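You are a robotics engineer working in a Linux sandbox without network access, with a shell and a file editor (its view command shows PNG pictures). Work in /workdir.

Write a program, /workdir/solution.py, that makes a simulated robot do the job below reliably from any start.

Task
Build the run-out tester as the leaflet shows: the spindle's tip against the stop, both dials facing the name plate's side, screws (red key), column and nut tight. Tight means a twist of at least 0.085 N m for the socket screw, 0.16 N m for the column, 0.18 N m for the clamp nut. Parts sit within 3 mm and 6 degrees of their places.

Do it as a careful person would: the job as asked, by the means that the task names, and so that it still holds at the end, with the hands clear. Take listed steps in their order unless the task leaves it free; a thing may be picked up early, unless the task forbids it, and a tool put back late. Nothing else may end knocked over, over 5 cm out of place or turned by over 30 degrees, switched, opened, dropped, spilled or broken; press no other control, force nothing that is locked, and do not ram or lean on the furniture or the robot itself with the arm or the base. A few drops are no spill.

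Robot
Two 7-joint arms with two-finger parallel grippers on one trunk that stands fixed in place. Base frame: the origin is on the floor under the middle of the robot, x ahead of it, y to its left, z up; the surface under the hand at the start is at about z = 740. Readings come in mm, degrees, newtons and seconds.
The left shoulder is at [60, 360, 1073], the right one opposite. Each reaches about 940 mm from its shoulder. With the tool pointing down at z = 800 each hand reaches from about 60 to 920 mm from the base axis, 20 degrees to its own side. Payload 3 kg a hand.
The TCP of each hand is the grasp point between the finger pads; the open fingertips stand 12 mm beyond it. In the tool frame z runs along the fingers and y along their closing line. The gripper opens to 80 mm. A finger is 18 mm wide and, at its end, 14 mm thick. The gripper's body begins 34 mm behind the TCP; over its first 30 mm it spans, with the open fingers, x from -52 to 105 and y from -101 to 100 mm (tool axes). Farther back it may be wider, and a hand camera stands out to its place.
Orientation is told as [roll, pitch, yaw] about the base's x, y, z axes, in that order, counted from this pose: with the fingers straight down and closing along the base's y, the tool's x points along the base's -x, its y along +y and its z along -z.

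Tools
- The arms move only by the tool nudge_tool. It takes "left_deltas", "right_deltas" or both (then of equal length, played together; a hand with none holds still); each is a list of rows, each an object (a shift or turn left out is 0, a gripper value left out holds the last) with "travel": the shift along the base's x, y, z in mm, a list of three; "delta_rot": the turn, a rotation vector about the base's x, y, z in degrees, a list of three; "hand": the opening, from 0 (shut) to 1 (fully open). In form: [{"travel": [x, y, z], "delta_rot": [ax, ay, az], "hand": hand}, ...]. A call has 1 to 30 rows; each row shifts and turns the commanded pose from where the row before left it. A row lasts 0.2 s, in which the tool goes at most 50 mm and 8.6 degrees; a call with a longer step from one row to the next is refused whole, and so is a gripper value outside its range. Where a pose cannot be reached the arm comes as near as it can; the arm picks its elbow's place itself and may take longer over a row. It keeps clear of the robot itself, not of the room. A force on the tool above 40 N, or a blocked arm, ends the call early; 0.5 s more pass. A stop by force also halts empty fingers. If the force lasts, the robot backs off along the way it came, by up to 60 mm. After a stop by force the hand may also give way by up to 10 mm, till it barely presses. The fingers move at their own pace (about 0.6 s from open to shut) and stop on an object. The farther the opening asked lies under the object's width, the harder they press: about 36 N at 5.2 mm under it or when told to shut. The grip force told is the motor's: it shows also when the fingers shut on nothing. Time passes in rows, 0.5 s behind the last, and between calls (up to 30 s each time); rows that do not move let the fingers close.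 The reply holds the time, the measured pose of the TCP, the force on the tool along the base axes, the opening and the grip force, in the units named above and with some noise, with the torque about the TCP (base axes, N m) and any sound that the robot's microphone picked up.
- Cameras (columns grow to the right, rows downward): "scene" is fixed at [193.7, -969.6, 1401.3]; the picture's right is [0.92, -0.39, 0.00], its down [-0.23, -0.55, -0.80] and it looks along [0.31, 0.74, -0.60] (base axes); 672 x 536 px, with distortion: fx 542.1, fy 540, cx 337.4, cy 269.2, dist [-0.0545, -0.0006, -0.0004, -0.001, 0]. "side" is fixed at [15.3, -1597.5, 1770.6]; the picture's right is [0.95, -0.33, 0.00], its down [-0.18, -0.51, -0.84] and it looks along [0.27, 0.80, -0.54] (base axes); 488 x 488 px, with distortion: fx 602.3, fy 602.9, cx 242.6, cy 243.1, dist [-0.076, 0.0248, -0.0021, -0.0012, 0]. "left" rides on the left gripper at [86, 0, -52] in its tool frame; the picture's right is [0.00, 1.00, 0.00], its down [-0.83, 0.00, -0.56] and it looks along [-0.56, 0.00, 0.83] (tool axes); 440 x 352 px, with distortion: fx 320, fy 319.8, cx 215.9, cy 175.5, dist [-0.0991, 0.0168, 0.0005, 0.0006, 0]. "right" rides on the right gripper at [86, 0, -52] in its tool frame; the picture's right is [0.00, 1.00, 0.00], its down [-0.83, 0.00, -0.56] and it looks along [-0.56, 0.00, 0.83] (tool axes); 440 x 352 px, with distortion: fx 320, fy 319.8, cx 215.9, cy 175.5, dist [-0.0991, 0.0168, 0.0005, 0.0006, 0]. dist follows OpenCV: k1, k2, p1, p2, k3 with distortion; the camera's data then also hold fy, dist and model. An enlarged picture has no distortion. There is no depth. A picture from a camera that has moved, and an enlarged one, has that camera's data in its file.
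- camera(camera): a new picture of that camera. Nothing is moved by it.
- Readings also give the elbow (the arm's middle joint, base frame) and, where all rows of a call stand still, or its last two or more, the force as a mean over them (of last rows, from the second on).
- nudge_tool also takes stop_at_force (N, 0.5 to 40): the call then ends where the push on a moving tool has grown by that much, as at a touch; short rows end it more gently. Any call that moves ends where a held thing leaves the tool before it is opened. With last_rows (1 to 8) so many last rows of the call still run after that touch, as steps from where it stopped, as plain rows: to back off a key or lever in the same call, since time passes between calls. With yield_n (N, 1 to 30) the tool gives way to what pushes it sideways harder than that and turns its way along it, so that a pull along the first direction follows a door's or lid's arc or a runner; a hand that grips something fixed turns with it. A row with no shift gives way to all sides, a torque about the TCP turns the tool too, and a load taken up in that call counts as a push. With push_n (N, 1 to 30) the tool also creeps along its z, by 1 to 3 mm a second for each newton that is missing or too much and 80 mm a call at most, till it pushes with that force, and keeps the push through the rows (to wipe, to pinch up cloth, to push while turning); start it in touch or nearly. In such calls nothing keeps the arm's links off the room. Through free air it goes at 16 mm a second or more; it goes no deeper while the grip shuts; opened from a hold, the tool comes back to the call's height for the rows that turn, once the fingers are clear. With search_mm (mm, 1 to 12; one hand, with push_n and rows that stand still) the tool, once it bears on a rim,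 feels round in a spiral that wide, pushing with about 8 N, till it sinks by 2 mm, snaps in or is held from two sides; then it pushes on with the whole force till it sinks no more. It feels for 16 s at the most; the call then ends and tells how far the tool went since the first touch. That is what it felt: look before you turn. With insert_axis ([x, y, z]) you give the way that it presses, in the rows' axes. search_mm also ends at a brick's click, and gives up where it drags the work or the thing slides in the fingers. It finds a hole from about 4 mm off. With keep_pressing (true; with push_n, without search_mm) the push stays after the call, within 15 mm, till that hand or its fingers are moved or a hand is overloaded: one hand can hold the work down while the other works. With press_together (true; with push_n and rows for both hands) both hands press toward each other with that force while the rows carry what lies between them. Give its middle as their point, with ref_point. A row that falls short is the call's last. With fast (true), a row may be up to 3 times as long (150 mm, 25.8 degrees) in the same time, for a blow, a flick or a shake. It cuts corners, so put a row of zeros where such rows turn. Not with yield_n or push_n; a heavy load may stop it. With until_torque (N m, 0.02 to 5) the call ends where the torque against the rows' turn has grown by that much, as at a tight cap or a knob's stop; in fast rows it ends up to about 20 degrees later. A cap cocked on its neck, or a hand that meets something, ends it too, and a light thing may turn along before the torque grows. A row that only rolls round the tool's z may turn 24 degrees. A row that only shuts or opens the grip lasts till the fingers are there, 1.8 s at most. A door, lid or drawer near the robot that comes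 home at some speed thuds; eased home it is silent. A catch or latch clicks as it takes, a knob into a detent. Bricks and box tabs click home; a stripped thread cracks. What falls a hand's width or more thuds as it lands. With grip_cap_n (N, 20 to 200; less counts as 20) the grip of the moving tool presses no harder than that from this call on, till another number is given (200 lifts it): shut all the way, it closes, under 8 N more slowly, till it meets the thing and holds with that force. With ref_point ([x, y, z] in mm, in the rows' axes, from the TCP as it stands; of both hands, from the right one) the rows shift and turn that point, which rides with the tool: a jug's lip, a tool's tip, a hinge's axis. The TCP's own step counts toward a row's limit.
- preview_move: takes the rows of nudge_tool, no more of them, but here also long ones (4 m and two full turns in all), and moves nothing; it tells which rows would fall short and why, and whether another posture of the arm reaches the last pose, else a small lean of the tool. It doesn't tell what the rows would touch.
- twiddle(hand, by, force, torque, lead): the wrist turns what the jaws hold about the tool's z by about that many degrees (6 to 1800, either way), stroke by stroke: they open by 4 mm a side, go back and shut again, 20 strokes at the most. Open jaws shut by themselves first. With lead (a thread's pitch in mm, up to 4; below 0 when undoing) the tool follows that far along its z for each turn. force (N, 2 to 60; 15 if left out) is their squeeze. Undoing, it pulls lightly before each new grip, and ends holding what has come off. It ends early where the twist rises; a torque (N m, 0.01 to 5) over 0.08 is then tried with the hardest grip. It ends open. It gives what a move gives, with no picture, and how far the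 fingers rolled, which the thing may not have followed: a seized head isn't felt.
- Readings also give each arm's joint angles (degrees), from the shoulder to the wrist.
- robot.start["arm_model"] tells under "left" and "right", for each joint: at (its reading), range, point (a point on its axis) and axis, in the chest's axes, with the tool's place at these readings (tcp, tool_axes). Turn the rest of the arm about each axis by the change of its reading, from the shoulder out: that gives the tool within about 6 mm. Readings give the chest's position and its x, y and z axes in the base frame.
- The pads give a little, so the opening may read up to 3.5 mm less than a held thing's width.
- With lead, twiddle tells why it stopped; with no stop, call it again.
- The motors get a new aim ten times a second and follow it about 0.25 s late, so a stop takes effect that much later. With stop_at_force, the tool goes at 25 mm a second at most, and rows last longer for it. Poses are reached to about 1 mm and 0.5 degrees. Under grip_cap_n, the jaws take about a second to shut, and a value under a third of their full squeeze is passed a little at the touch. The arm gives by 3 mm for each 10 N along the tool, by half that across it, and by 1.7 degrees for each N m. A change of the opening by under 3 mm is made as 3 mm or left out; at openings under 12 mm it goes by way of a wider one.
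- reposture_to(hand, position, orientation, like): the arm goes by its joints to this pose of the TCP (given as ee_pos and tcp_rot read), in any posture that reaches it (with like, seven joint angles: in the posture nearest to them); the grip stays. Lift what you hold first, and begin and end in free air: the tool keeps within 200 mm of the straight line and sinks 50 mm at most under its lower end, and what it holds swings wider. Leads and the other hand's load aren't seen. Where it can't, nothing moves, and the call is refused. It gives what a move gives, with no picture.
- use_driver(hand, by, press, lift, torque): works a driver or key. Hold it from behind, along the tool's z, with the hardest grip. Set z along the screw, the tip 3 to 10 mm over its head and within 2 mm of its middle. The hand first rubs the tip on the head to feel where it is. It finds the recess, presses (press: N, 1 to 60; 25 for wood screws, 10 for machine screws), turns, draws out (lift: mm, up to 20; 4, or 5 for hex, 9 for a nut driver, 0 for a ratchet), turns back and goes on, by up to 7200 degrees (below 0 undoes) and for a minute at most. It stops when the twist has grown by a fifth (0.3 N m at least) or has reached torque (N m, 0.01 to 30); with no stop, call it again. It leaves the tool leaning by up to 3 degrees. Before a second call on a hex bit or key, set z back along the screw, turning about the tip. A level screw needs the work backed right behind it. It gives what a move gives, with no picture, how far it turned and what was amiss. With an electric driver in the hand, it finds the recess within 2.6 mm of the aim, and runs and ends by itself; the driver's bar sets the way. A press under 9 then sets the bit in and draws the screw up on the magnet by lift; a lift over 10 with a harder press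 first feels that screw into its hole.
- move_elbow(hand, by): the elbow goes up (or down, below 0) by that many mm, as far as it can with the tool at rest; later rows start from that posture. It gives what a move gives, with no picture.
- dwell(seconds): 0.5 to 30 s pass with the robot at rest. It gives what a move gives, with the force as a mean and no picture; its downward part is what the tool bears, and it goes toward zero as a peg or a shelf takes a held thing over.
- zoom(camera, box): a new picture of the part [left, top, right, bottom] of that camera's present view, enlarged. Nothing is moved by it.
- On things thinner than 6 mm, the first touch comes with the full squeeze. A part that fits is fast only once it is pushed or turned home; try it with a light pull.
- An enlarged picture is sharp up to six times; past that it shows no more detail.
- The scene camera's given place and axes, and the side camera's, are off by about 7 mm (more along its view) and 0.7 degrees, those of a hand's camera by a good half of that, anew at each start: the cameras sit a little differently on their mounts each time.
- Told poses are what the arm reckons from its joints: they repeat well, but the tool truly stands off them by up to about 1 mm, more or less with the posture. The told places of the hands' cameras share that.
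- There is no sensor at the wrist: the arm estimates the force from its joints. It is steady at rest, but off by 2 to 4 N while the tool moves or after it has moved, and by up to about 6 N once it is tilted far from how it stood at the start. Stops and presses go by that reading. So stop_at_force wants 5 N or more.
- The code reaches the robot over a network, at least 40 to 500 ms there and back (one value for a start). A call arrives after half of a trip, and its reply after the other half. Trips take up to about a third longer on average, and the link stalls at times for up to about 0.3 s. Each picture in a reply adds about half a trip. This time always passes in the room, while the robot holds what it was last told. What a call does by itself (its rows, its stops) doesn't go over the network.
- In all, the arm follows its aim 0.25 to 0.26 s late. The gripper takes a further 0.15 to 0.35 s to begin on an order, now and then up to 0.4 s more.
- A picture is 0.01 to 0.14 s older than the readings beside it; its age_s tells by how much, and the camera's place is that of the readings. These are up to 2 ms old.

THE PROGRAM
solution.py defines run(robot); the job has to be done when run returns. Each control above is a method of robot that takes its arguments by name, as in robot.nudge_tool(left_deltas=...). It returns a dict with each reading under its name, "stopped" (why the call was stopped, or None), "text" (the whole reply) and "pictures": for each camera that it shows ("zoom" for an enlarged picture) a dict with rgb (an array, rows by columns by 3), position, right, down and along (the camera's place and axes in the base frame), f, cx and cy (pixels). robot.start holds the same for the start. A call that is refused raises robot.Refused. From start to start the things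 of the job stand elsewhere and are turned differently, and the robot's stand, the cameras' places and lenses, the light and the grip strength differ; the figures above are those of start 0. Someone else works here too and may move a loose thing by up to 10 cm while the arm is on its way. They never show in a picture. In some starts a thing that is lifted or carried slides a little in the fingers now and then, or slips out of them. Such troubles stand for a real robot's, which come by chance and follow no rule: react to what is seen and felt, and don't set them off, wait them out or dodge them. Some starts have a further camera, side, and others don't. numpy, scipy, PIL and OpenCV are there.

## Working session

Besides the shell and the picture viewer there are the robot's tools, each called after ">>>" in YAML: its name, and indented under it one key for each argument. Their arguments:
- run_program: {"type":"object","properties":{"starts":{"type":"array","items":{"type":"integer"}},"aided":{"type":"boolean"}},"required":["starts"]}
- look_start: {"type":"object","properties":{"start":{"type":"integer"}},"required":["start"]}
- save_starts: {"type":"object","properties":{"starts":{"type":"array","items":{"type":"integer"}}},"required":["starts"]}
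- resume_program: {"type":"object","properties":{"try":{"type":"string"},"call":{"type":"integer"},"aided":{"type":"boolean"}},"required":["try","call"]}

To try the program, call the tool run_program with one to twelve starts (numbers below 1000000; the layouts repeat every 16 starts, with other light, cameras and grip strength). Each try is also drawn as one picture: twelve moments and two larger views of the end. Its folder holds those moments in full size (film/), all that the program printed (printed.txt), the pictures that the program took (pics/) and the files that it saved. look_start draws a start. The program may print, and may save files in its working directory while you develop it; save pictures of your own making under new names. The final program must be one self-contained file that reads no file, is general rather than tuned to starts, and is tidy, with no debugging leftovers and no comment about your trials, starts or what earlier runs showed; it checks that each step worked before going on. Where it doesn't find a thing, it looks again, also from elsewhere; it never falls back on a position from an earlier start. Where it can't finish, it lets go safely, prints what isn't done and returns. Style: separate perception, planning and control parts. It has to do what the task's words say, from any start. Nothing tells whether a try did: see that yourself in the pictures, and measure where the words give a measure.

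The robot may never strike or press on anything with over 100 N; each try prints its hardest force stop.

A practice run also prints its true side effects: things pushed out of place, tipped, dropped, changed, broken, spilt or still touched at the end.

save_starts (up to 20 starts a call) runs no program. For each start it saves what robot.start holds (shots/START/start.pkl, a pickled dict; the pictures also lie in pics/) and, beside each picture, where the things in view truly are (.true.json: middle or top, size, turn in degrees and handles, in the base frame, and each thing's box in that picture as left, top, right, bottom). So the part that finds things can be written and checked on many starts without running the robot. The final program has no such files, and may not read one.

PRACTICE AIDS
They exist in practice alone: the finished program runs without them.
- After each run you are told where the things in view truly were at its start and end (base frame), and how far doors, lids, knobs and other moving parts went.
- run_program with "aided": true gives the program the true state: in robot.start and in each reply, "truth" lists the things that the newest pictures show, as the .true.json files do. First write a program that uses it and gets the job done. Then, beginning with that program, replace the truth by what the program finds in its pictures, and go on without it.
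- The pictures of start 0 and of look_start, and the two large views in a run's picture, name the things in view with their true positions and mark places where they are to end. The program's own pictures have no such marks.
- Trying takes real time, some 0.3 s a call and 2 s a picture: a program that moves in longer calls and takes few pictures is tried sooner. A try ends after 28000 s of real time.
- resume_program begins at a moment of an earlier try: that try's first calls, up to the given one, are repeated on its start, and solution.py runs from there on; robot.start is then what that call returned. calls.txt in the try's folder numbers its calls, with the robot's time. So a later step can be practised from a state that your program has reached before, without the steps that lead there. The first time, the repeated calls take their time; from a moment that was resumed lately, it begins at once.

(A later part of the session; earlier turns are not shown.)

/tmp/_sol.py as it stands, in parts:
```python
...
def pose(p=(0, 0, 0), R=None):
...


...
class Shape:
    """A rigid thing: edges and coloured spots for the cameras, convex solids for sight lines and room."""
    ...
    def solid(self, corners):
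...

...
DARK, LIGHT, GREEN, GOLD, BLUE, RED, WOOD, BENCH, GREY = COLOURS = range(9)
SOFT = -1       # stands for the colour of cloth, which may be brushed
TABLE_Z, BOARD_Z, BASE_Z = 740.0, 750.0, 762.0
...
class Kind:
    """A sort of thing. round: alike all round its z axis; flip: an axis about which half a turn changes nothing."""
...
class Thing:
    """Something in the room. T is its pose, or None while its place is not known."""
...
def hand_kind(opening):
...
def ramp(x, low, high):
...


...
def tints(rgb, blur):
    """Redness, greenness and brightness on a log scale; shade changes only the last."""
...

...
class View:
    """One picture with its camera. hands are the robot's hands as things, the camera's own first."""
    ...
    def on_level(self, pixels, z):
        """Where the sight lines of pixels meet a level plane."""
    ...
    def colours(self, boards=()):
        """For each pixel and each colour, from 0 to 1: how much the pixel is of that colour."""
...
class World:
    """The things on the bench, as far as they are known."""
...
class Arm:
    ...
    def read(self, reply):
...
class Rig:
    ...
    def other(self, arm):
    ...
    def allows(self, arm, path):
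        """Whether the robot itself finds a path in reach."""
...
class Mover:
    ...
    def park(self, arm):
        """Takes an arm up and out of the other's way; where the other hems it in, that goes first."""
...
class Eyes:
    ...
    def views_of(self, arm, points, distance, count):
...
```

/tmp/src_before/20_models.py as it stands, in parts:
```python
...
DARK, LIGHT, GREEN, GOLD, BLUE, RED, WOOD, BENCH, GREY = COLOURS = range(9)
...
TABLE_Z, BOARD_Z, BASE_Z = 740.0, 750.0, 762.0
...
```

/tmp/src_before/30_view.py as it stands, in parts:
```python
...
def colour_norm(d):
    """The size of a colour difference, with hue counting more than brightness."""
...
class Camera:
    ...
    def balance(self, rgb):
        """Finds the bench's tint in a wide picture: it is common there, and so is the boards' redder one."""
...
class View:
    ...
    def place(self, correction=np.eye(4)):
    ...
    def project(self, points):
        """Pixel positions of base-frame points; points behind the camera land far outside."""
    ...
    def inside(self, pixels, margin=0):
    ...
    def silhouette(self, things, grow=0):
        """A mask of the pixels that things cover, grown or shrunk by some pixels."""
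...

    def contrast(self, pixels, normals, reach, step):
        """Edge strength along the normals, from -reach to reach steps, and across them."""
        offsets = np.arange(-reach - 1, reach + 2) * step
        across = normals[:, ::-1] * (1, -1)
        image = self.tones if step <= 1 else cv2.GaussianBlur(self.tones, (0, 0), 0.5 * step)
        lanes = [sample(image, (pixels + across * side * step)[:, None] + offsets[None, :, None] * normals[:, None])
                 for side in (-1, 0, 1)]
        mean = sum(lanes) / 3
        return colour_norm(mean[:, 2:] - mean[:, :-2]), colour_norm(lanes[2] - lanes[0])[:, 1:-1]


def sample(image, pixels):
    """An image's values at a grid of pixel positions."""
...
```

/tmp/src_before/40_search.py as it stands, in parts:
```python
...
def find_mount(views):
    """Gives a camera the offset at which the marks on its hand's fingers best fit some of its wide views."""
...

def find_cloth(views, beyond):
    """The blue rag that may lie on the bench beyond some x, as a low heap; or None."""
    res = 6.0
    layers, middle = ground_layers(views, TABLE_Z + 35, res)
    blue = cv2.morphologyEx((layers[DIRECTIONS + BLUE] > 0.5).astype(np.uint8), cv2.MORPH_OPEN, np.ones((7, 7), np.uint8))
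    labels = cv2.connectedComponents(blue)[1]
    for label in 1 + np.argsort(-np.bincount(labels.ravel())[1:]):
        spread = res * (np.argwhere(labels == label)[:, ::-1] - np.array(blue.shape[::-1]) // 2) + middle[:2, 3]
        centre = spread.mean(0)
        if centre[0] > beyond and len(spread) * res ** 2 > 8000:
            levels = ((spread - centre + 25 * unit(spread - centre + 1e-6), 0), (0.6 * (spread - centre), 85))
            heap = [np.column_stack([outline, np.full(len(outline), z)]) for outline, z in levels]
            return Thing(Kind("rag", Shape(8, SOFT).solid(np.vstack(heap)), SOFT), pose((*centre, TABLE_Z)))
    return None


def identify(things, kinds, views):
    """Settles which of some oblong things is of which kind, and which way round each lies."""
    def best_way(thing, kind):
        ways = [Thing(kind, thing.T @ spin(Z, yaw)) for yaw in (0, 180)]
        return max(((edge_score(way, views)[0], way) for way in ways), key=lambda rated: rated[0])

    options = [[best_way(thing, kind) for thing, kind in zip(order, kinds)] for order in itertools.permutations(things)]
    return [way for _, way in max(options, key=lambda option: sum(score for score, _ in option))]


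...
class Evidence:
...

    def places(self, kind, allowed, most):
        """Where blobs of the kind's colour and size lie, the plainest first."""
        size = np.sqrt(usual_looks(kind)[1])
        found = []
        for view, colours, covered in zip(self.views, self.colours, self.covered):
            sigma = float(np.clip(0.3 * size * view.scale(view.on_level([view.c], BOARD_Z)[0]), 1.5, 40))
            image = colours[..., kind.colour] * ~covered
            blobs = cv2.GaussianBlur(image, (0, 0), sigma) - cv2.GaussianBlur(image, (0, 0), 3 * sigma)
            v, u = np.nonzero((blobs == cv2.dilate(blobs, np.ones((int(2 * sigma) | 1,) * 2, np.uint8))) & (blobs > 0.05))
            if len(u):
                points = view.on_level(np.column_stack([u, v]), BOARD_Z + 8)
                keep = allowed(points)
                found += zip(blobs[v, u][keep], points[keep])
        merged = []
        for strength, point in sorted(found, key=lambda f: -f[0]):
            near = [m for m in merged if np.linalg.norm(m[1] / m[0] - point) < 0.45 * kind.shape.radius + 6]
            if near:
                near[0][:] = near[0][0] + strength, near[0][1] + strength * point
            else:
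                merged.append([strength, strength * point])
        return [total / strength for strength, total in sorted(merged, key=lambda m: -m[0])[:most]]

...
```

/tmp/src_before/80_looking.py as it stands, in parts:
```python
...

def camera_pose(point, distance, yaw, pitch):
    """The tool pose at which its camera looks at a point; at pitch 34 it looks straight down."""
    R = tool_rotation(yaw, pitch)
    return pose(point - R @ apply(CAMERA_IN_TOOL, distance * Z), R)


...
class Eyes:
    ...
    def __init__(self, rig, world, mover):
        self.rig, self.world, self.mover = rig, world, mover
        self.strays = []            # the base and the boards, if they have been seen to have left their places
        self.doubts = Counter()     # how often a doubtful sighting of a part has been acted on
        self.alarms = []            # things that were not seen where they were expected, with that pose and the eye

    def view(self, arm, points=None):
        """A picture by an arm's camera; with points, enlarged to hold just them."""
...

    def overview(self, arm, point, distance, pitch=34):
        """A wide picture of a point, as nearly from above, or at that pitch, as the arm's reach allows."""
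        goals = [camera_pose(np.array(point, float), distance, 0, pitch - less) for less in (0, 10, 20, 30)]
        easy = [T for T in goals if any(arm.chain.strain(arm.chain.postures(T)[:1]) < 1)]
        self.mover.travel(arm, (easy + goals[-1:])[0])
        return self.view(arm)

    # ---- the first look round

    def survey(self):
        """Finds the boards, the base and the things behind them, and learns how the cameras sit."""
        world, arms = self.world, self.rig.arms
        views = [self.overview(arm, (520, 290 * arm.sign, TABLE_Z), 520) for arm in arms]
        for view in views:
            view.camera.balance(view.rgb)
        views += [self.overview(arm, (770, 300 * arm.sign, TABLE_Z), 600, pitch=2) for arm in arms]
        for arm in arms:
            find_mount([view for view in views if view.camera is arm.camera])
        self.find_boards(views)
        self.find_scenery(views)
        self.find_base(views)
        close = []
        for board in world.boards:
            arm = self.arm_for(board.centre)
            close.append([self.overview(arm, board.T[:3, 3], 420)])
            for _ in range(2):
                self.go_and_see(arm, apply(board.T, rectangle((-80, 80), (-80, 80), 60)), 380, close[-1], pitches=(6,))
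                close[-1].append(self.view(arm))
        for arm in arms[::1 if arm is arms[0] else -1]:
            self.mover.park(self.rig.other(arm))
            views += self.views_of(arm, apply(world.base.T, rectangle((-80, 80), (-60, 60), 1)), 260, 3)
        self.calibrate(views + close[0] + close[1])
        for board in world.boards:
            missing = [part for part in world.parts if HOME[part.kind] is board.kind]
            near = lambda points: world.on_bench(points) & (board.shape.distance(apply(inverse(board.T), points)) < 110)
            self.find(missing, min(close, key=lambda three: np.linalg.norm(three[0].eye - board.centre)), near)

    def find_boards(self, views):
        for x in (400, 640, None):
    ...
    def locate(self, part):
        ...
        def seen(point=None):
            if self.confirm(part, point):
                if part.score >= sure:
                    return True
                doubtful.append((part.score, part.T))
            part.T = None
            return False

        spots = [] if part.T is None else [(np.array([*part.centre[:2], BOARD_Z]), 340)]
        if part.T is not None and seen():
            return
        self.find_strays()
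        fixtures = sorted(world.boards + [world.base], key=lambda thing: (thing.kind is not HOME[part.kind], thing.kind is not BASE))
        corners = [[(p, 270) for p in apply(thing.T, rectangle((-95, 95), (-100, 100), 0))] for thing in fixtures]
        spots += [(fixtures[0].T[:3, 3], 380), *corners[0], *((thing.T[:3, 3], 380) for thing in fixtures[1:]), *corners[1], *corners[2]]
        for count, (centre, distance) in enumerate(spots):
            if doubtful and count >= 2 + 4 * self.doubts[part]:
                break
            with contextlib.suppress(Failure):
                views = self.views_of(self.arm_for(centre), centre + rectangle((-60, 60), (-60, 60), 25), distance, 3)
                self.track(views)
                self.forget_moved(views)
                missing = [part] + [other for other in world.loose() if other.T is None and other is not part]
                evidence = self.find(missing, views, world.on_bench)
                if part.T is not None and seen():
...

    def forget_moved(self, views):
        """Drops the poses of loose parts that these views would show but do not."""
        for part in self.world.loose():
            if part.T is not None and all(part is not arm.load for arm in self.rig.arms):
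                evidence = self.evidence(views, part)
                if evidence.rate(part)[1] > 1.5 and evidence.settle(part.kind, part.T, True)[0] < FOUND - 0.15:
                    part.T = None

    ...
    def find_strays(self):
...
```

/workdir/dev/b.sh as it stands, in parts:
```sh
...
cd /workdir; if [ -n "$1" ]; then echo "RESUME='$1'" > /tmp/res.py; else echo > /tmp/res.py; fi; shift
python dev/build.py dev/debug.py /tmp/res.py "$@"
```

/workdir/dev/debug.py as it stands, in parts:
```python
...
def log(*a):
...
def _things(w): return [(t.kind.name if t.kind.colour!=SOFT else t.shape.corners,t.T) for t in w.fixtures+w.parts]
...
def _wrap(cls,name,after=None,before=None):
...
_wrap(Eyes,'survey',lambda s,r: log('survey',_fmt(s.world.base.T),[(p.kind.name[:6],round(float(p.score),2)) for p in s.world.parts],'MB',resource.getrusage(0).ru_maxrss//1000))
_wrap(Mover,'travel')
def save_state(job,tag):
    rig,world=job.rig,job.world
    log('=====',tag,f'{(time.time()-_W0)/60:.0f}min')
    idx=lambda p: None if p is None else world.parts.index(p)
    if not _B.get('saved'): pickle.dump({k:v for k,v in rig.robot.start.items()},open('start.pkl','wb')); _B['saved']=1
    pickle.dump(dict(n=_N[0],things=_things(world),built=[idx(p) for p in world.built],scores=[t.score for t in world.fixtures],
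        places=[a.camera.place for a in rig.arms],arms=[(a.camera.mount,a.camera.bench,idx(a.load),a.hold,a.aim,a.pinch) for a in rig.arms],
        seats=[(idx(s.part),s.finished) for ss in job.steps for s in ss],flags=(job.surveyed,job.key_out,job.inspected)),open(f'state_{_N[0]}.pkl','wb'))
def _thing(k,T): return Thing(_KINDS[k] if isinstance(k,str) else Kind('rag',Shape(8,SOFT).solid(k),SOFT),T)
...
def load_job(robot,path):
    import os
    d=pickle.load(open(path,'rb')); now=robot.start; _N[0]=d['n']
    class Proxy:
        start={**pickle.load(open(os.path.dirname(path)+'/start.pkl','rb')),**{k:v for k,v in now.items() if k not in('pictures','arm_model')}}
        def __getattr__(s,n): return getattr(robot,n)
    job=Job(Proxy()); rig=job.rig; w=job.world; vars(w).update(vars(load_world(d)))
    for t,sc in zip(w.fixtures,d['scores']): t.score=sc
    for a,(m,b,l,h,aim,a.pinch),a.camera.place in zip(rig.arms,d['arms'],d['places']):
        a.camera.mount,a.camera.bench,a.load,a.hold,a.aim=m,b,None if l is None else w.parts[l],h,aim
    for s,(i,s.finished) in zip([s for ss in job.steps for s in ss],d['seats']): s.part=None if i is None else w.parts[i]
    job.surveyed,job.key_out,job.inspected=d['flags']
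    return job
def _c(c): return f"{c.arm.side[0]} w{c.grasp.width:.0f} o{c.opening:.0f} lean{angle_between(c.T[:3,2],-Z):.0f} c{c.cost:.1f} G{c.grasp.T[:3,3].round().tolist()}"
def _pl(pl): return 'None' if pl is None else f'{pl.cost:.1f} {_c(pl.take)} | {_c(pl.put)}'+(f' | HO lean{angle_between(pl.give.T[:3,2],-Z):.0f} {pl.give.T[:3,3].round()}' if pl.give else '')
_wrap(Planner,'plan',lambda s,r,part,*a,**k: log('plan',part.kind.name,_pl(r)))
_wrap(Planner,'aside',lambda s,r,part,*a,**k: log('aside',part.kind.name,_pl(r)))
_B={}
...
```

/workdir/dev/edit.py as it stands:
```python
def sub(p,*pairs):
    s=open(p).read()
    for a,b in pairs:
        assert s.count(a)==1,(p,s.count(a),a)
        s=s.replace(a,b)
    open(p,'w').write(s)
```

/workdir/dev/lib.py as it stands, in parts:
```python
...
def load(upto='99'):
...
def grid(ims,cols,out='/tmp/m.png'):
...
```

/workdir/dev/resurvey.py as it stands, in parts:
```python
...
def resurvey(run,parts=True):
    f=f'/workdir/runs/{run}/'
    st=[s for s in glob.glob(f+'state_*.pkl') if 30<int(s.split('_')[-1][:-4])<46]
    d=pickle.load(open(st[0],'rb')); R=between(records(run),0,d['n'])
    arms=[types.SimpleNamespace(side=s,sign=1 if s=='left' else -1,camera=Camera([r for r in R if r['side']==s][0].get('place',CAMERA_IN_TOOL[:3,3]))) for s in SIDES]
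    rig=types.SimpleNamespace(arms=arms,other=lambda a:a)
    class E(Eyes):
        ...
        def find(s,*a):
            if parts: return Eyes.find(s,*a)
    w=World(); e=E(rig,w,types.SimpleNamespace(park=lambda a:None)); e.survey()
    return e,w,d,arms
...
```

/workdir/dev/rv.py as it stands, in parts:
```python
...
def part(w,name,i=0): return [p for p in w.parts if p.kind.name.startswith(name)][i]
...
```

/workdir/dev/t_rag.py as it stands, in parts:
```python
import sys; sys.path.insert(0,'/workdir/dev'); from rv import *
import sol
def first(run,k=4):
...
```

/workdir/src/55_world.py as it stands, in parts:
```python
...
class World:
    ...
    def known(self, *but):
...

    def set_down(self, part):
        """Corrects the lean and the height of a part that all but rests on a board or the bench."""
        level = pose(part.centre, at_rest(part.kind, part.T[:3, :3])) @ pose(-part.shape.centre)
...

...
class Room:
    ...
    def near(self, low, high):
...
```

View /tmp/m.png

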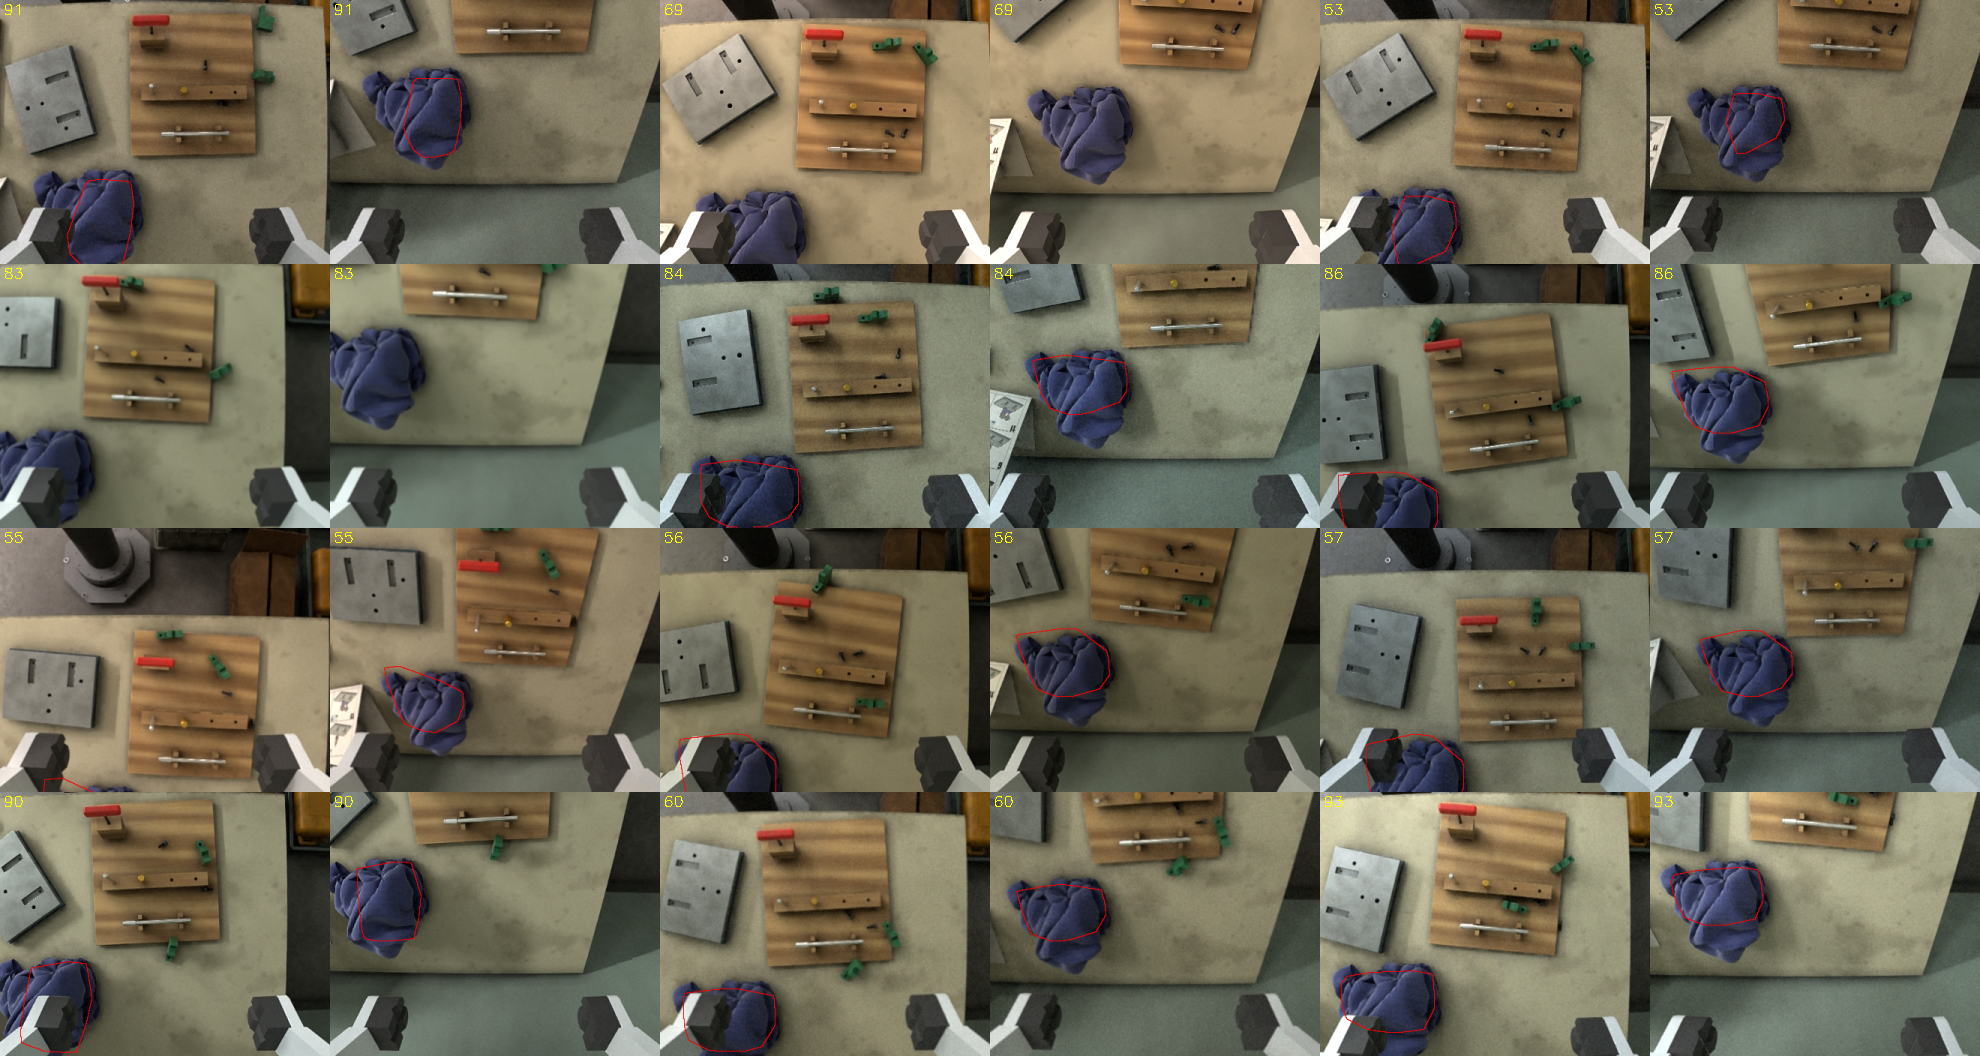

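```bash
cd /workdir && python - <<'E'
import sys; sys.path.insert(0,'/workdir/dev'); from t_rag import *
ims=[]
for run in sorted(glob.glob('runs/03[0128]_*')):
    run=run[5:]
    try: vs,w=views_of(run)
    except Exception as e: print(run,e); continue
    v=vs[2]
    red, green, bright = np.moveaxis(tints(v.rgb, 0.9) - v.camera.bench, -1, 0)
    b=v.colours()[...,BLUE]
    im=np.dstack([255*ramp(-red,.2,.9),255*(b>.25),255*(b>.5)]).astype(np.uint8)
    im=cv2.resize(im,(220,176),interpolation=cv2.INTER_AREA); cv2.putText(im,run[-2:],(3,14),0,0.5,(255,255,0)); ims.append(im)
grid(ims,7)
E
```

```text
(no output)
```

View /tmp/m.png

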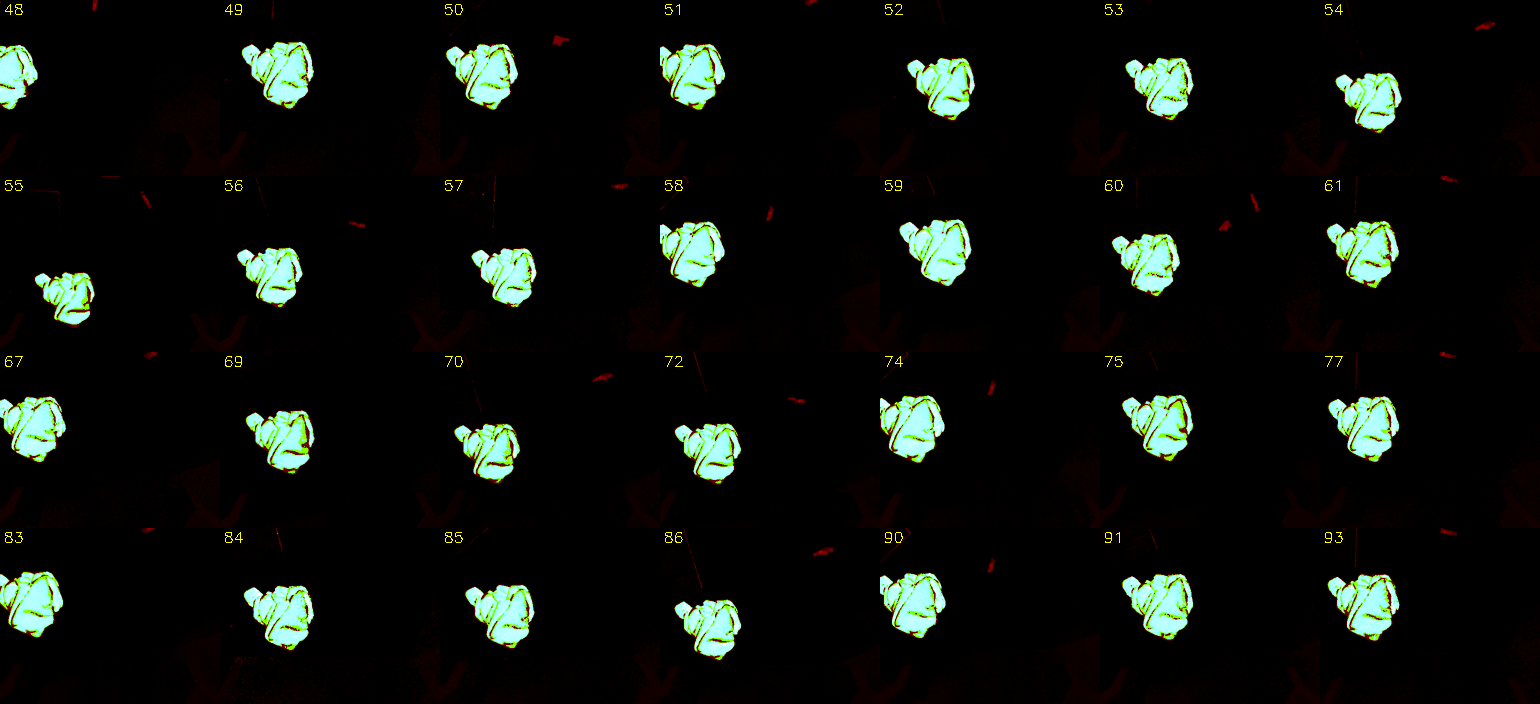

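```bash
cd /workdir && python - <<'E'
s=open('src/40_search.py').read()
a=s.index('def find_cloth'); b=s.index('def identify')
s=s[:a]+'''def find_cloth(views, beyond):
    """The blue rag that may lie on the bench beyond some x, as a low heap; or None."""
    outlines = []
    for view in views:
        blue = cv2.morphologyEx((view.colours()[..., BLUE] > 0.3).astype(np.uint8), cv2.MORPH_CLOSE, np.ones((7, 7), np.uint8))
        for contour in cv2.findContours(blue, cv2.RETR_EXTERNAL, cv2.CHAIN_APPROX_SIMPLE)[0]:
            outline = view.on_level(contour[:, 0], TABLE_Z + 25)[:, :2]
            if outline[:, 0].mean() > beyond and cv2.contourArea(outline.astype(np.float32)) > 8000:
                outlines.append(outline)
    if not outlines:
        return None
    centre = np.vstack(outlines).mean(0)
    spread = np.vstack(outlines) - centre
    heap = [np.column_stack([share * spread, np.full(len(spread), z)]) for share, z in ((1.05, 0), (0.5, 85))]
    return Thing(Kind("rag", Shape(8, SOFT).solid(np.vstack(heap)), SOFT), pose((*centre, TABLE_Z)))


'''+s[b:]
open('src/40_search.py','w').write(s)
E
python dev/t_rag.py 038_start91 032_start69 030_start48 038_start83 038_start84 038_start86 031_start55 031_start56 031_start58 038_start90 031_start60 038_start93
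```

```text
(no output)
```

View /tmp/m.png

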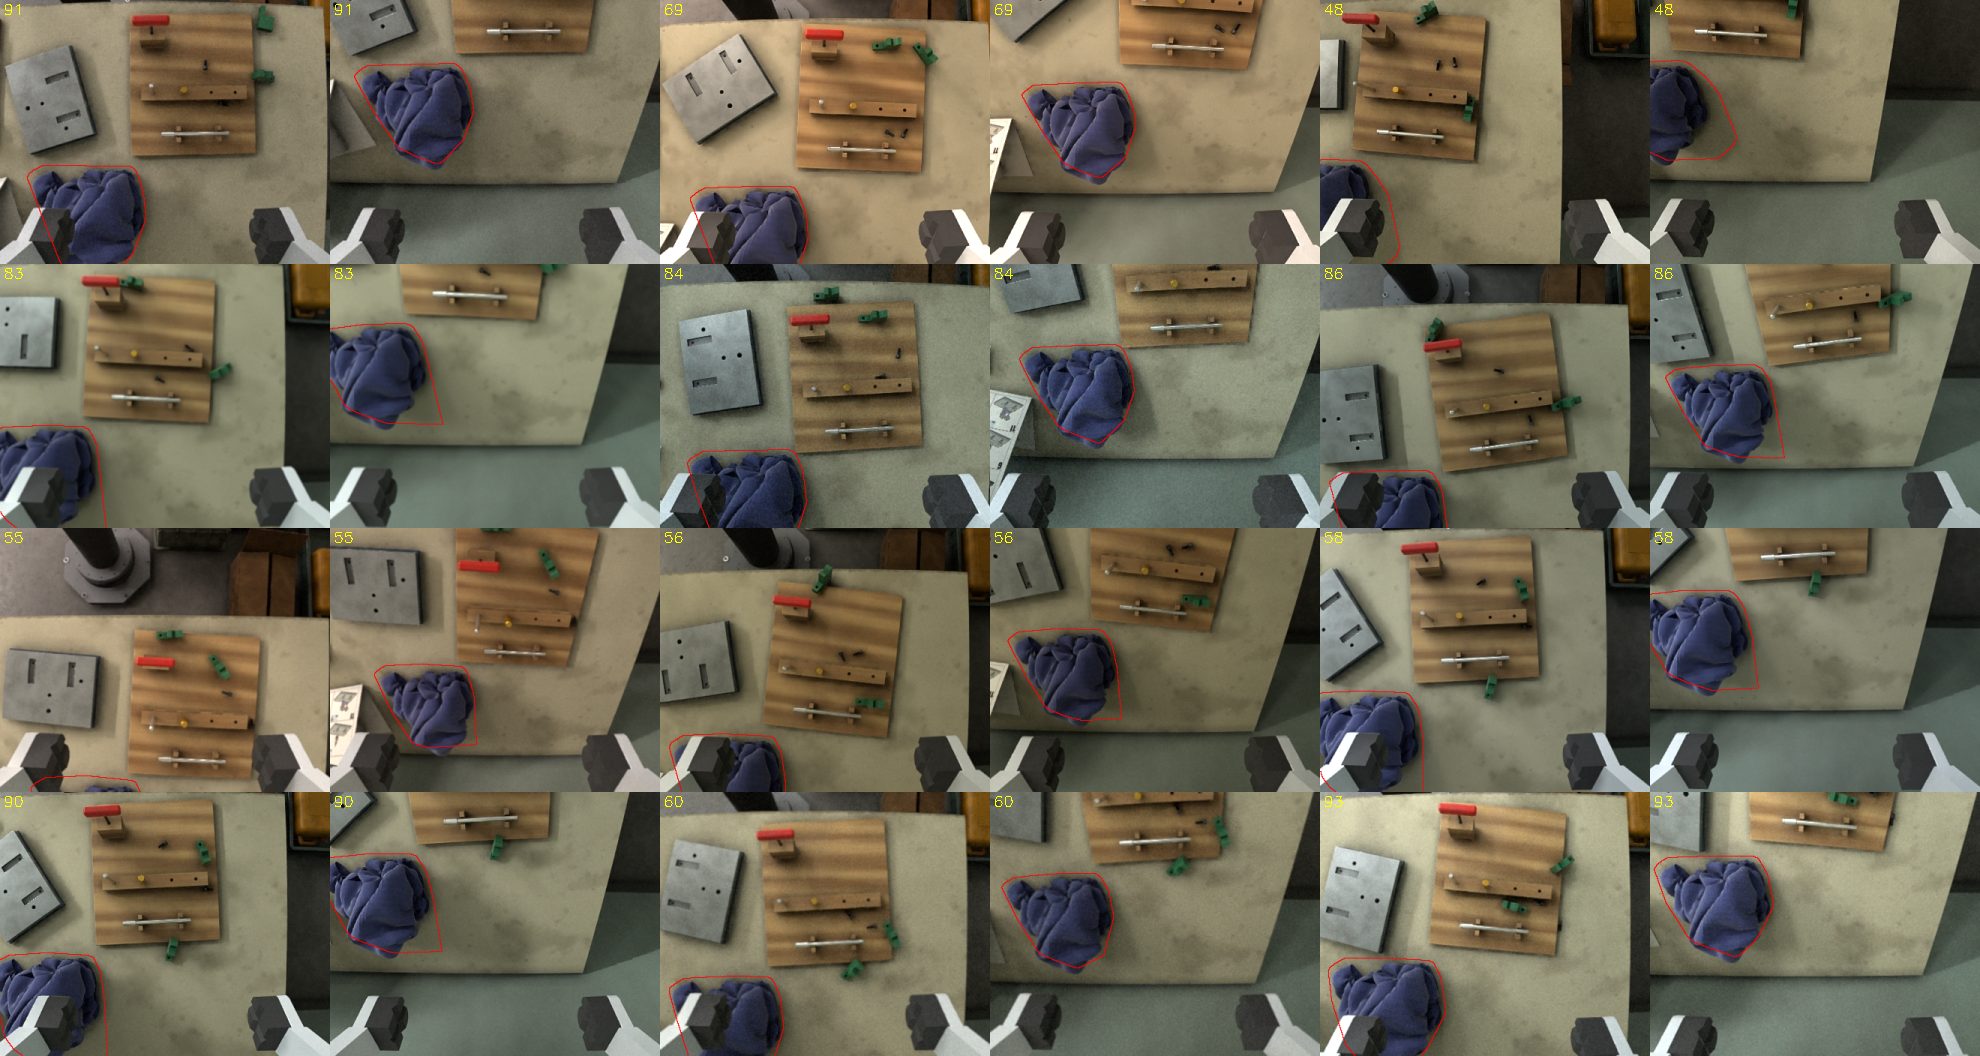

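```bash
cd /workdir && python - <<'E'
import sys; sys.path.insert(0,'dev')
from edit import sub
sub('src/30_view.py',('''    def contrast(self, pixels, normals, reach, step):
''','''    def changes(self, before, but):
        """For each pixel, from 0 to 1: how it differs from an earlier view from about here; some things are left out."""
        grid = np.dstack(np.meshgrid(*map(np.arange, self.size)))
        pixels = before.project(self.on_level(grid, TABLE_Z + 5)).reshape(grid.shape)
        then, kernel = sample(before.tones, pixels), np.ones((3, 3), np.uint8)
        then *= np.median(self.tones / then, axis=(0, 1))
        beyond = self.tones - np.clip(self.tones, cv2.erode(then, kernel), cv2.dilate(then, kernel))
        counts = before.inside(pixels, 2) & ~self.silhouette(but, 3) & ~self.silhouette(self.hands + before.hands, 8)
        return ramp(colour_norm(beyond), 4, 14) * counts

    def contrast(self, pixels, normals, reach, step):
'''))
sub('src/40_search.py',('''    def places(self, kind, allowed, most):
''','''    def heed(self, changes):
        """Lets only what has changed in each view count as a part, and that a little even if its colour is off."""
        for colours, change in zip(self.colours, changes):
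            colours[..., :WOOD] = change[..., None] * (0.25 + colours[..., :WOOD])

    def places(self, kind, allowed, most):
'''))
sub('src/55_world.py',('''    def set_down(self, part):
''','''    def in_reach(self, points):
        """Which points lie where a part may have rolled to, and a hand can get."""
        return (points[:, 0] > self.front - 60) & (np.hypot(points[:, 0] - 60, np.abs(points[:, 1]) - 360) < 820)

    def set_down(self, part):
'''))
sub('src/80_looking.py',('''

def camera_pose(''','''
# From where the left hand sees its half of the bench, and the right one mirrored: x, y, distance, pitch and yaw.
LOOKOUTS = ((520, 290, 520, 34, 0), (770, 300, 600, 2, 0), (520, 680, 600, 2, 90))


def camera_pose('''),
('''        self.alarms = []            # things that were not seen where they were expected, with that pose and the eye
''','''        self.alarms = []            # things that were not seen where they were expected, with that pose and the eye
        self.first_views, self.first_places = [], []        # the bench and the parts as they were at the start
'''),
('''    def overview(self, arm, point, distance, pitch=34):
        """A wide picture of a point, as nearly from above, or at that pitch, as the arm's reach allows."""
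        goals = [camera_pose(np.array(point, float), distance, 0, pitch - less) for less in (0, 10, 20, 30)]
''','''    def overview(self, arm, point, distance, pitch=34, yaw=0):
        """A wide picture of a point, as nearly from above, or at that pitch, as the arm's reach allows."""
        goals = [camera_pose(np.array(point, float), distance, yaw, pitch - less) for less in (0, 10, 20, 30)]
'''),
('''    # ---- the first look round
''','''    def look_out(self, arm, x, y, distance, pitch, yaw):
        return self.overview(arm, (x, y * arm.sign, TABLE_Z), distance, pitch, yaw * arm.sign)

    # ---- the first look round
'''),
('''        views = [self.overview(arm, (520, 290 * arm.sign, TABLE_Z), 520) for arm in arms]
        for view in views:
            view.camera.balance(view.rgb)
        views += [self.overview(arm, (770, 300 * arm.sign, TABLE_Z), 600, pitch=2) for arm in arms]
        for arm in arms:
            find_mount([view for view in views if view.camera is arm.camera])
        self.find_boards(views)
''','''        self.first_views = [self.look_out(arm, *lookout) for lookout in LOOKOUTS for arm in arms]
        for arm in arms:
            own = [view for view in self.first_views if view.camera is arm.camera]
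            arm.camera.balance(own[0].rgb)
            find_mount(own)
        views = self.first_views[:4]
        self.find_boards(views)
'''),
('''np.linalg.norm(three[0].eye - board.centre)), near)
''','''np.linalg.norm(three[0].eye - board.centre)), near)
        self.first_places = [Thing(part.kind, part.T) for part in world.known()]
'''),
('''        spots = [] if part.T is None else [(np.array([*part.centre[:2], BOARD_Z]), 340)]
        if part.T is not None and seen():
            return
        self.find_strays()
''','''        def any_seen(points):
            for point in points:
                if all(np.linalg.norm(point - other) > 15 for other in looked_at):
                    looked_at.append(point)
                    with contextlib.suppress(Failure):
                        if seen(point):
                            return True
            return False

        spots = [] if part.T is None else [(np.array([*part.centre[:2], BOARD_Z]), 340)]
        if part.T is not None and seen():
            return
        self.find_strays()
'''),
('''                if part.T is not None and seen():
                    return
                for point in evidence.places(part.kind, world.on_bench, 3):
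                    if all(np.linalg.norm(point - other) > 15 for other in looked_at):
                        looked_at.append(point)
                        if seen(point):
                            return
''','''                if part.T is not None and seen() or any_seen(evidence.places(part.kind, world.on_bench, 3)):
                    return
            if count == 0 and any_seen(self.new_places(part.kind, centre)):
                return
'''),
('''    def forget_moved(self, views):
''','''    def new_places(self, kind, near):
        """Where something like a part of a kind has turned up since the start; first on the side of a point."""
        for arm in sorted(self.rig.arms, key=lambda each: -each.sign * near[1]):
            views, changes = [], []
            for lookout, before in zip(LOOKOUTS, (view for view in self.first_views if view.camera is arm.camera)):
                with contextlib.suppress(Failure):
                    self.mover.park(self.rig.other(arm))
                    views.append(self.look_out(arm, *lookout))
                    before.place()
                    changes.append(views[-1].changes(before, self.world.known() + self.first_places))
            evidence = self.evidence(views)
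            evidence.heed(changes)
            yield from evidence.places(kind, self.world.in_reach, 3)

    def forget_moved(self, views):
'''))
E
grep -n "def tool_rotation" -A6 src/*.py; grep -n "place(" src/*.py; sed -n 1,45p src/20_models.py
```

```text
src/50_kinematics.py:10:def tool_rotation(yaw, pitch=0.0):
src/50_kinematics.py-11-    """Fingers down, turned by yaw; a pitch above 0 raises the camera's side."""
src/50_kinematics.py-12-    return turn(Z, yaw) @ turn(Y, pitch) @ DOWN
src/50_kinematics.py-13-
src/50_kinematics.py-14-
src/50_kinematics.py-15-def glide(A, B, step=48.0, turn_step=8.3):
src/50_kinematics.py-16-    """Evenly spaced poses on the straight way from A (left out) to B."""
src/30_view.py:62:        self.place()
src/30_view.py:64:    def place(self, correction=np.eye(4)):
src/35_fit.py:114:                view.place()
src/40_search.py:120:        view.place()
src/60_grasps.py:262:        exact = [replace(grasp, T=inverse(part.T) @ P @ grasp.T)
src/80_looking.py:271:                    before.place()
src/88_fitting.py:23:                return replace(contact, grasp=arm.grasp, part_pose=G)
src/88_fitting.py:98:        push = replace(push, T=base.T @ inverse(before) @ push.T)
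# ======================================================================================
# Models: the kit, its surroundings and the hand. A part's z axis points up once it is built in
# ======================================================================================

DARK, LIGHT, GREEN, GOLD, BLUE, RED, WOOD, BENCH, GREY = COLOURS = range(9)
SOFT = -1       # stands for the colour of cloth, which may be brushed

TABLE_Z, BOARD_Z, BASE_Z = 740.0, 750.0, 762.0
POCKET_XS, POCKET_DEPTH, VEE_Y, SCREW_Y = (-50.0, 38.0), 5.0, -22.0, -51.0
COLUMN_XY, ROD_XY, STOP_XY = (-6.0, 48.0), (-6.0, 14.0), (-72.5, VEE_Y)
KEY_BLOCK_HEIGHT, KEY_HANDLE, SCREW_LENGTH = 50.0, 104.5, 22.0
ARM_FLANK = (-36.0, -70.0, 3.0)     # the spot on the gauge arm that leads when the nut drags it round


def base_shape():
    shape = Shape(3, GREY).box((-100, 100), (-75, 75), (-14, 0)).box((-104, 104), (-79, 79), (-22, -14))
    shape.spacing = 1.5
    for x in POCKET_XS:
        shape.loop(rectangle((x - 7.3, x + 7.3), (-60.3, -6.7), 0))
    for xy, radius in ((COLUMN_XY, 4.9), (ROD_XY, 4.1), (STOP_XY, 4.1)):
        shape.hole((*xy, 0), radius)
    return shape


def vee_board_shape():
    shape = Shape(4, WOOD).box((-135, 135), (-155, 155), (-10, 0))
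    shape.box((-110, 110), (11, 39), (0, 20.5)).box((60, 110), (-104, -76), (0, KEY_BLOCK_HEIGHT))
    for x, ys in itertools.product((-50, 34), ((94, 104.5), (115.5, 126))):
        shape.box((x - 4, x + 4), ys, (0, 25))
    shape.spacing = 2
    return shape.hole((-85, 25, 20.5), 3.3).hole((-35, 25, 20.5), 3.3).hole((85, -90, KEY_BLOCK_HEIGHT), 3.3)


def gauge_board_shape():
    shape = Shape(4, WOOD).box((-135, 135), (-155, 155), (-10, 0))
    shape.box((-110, 110), (96.5, 124.5), (0, 46)).box((50, 110), (2, 38), (0, 16.5))
    for x in (-86.5, -20):
        shape.box((x - 4, x + 4), (-135, -50.5), (0, 10))
    shape.spacing = 2
    for x, y, radius, height in ((0, 20, 8, 12), (-70, 20, 3.5, 5), (80.5, -90.5, 3.5, 5)):
        shape.turned((radius, 0, height, 0, 0), centre=(x, y, 0))
    for centre, radius in (((-70, 110.5, 46), 4.5), ((0, 110.5, 46), 4.5), ((80, 20, 16.5), 5.4)):
        shape.hole(centre, radius)
    return shape
```

```bash
cd /workdir && python - <<'E'
import sys; sys.path.insert(0,'dev')
from edit import sub
sub('dev/debug.py',("    pickle.dump(dict(n=_N[0],things=_things(world),","""    if job.eyes.first_views and not _B.get('first'):
        _B['first']=1; pickle.dump(([(dict(rgb=v.rgb,position=v.told[:3,3],right=v.told[:3,0],down=v.told[:3,1],along=v.told[:3,2],f=v.f[0],fy=v.f[1],cx=v.c[0],cy=v.c[1],dist=v.dist),v.camera is rig.arms[1].camera,[h.T for h in v.hands]) for v in job.eyes.first_views],[(t.kind.name,t.T) for t in job.eyes.first_places]),open('first.pkl','wb'))
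    pickle.dump(dict(n=_N[0],things=_things(world),"""),
("    job.surveyed,job.key_out,job.inspected=d['flags']\n","""    job.surveyed,job.key_out,job.inspected=d['flags']
    if os.path.exists(os.path.dirname(path)+'/first.pkl'):
        vs,ps=pickle.load(open(os.path.dirname(path)+'/first.pkl','rb'))
        job.eyes.first_views=[View(p,rig.arms[r].camera,[Thing(hand_kind(80),T) for T in hs]) for p,r,hs in vs]; job.eyes.first_places=[_thing(*t) for t in ps]
"""),
("_wrap(Mover,'travel')\n","_wrap(Mover,'travel')\n_wrap(Evidence,'heed',lambda s,r,ch: log('sweep',[round(float(c.mean()),4) for c in ch]))\n"))
sub('dev/resurvey.py',("    w=World(); e=E(","    import sol,os\n    if not os.path.exists(f+'first.pkl'): sol.LOOKOUTS=sol.LOOKOUTS[:2]\n    w=World(); e=E("),("<46]","<52]"))
E
grep -n "=====\|  ! \(finish\|put\|stow\)" runs/038_start84/log.txt | cut -c1-130 | head -30
```

```text
1:[0 t0 c1] ===== survey  0min
10:[37 t52 c41] ===== put vee block 3min
23:[67 t122 c43] ===== put vee block 4min
35:[100 t165 c45] ===== put socket screw 6min
41:[110 t186 c54]   ! put the socket screw is not where it was
42:[110 t186 c54] ===== put socket screw 6min
70:[178 t283 c66] ===== put socket screw 16min
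123:[232 t359 c76] ===== finish socket screw 19min
214:[315 t482 c80] ===== finish socket screw 24min
281:[370 t546 c81]   ! finish the key does not turn the screw
286:[374 t551 c81] ===== finish socket screw 27min
324:[405 t586 c82]   ! finish the key does not turn the screw
342:[422 t611 c82] ===== finish socket screw 29min
436:[508 t737 c85] ===== stow_key  35min
450:[521 t752 c86] ===== put guide rod 35min
480:[549 t787 c88] ===== put end stop 37min
510:[577 t820 c89] ===== put spindle 38min
539:[605 t850 c92] ===== finish spindle 39min
550:[615 t864 c92] ===== put column 39min
596:[660 t938 c102] ===== finish column 42min
629:[691 t979 c103]   ! finish the column did not get tight
633:[694 t981 c104] ===== finish column 43min
715:[775 t1096 c105] ===== put sleeve 47min
745:[803 t1134 c108] ===== put gauge arm 49min
775:[831 t1174 c111] ===== put washer 50min
804:[857 t1199 c112] ===== put clamp nut 51min
862:[915 t1273 c116] ===== finish clamp nut 54min
924:[976 t1385 c120]   ! finish the clamp nut did not get tight
929:[980 t1389 c120] ===== finish clamp nut 60min
997:[1048 t1513 c123] ===== put dial 67min
```

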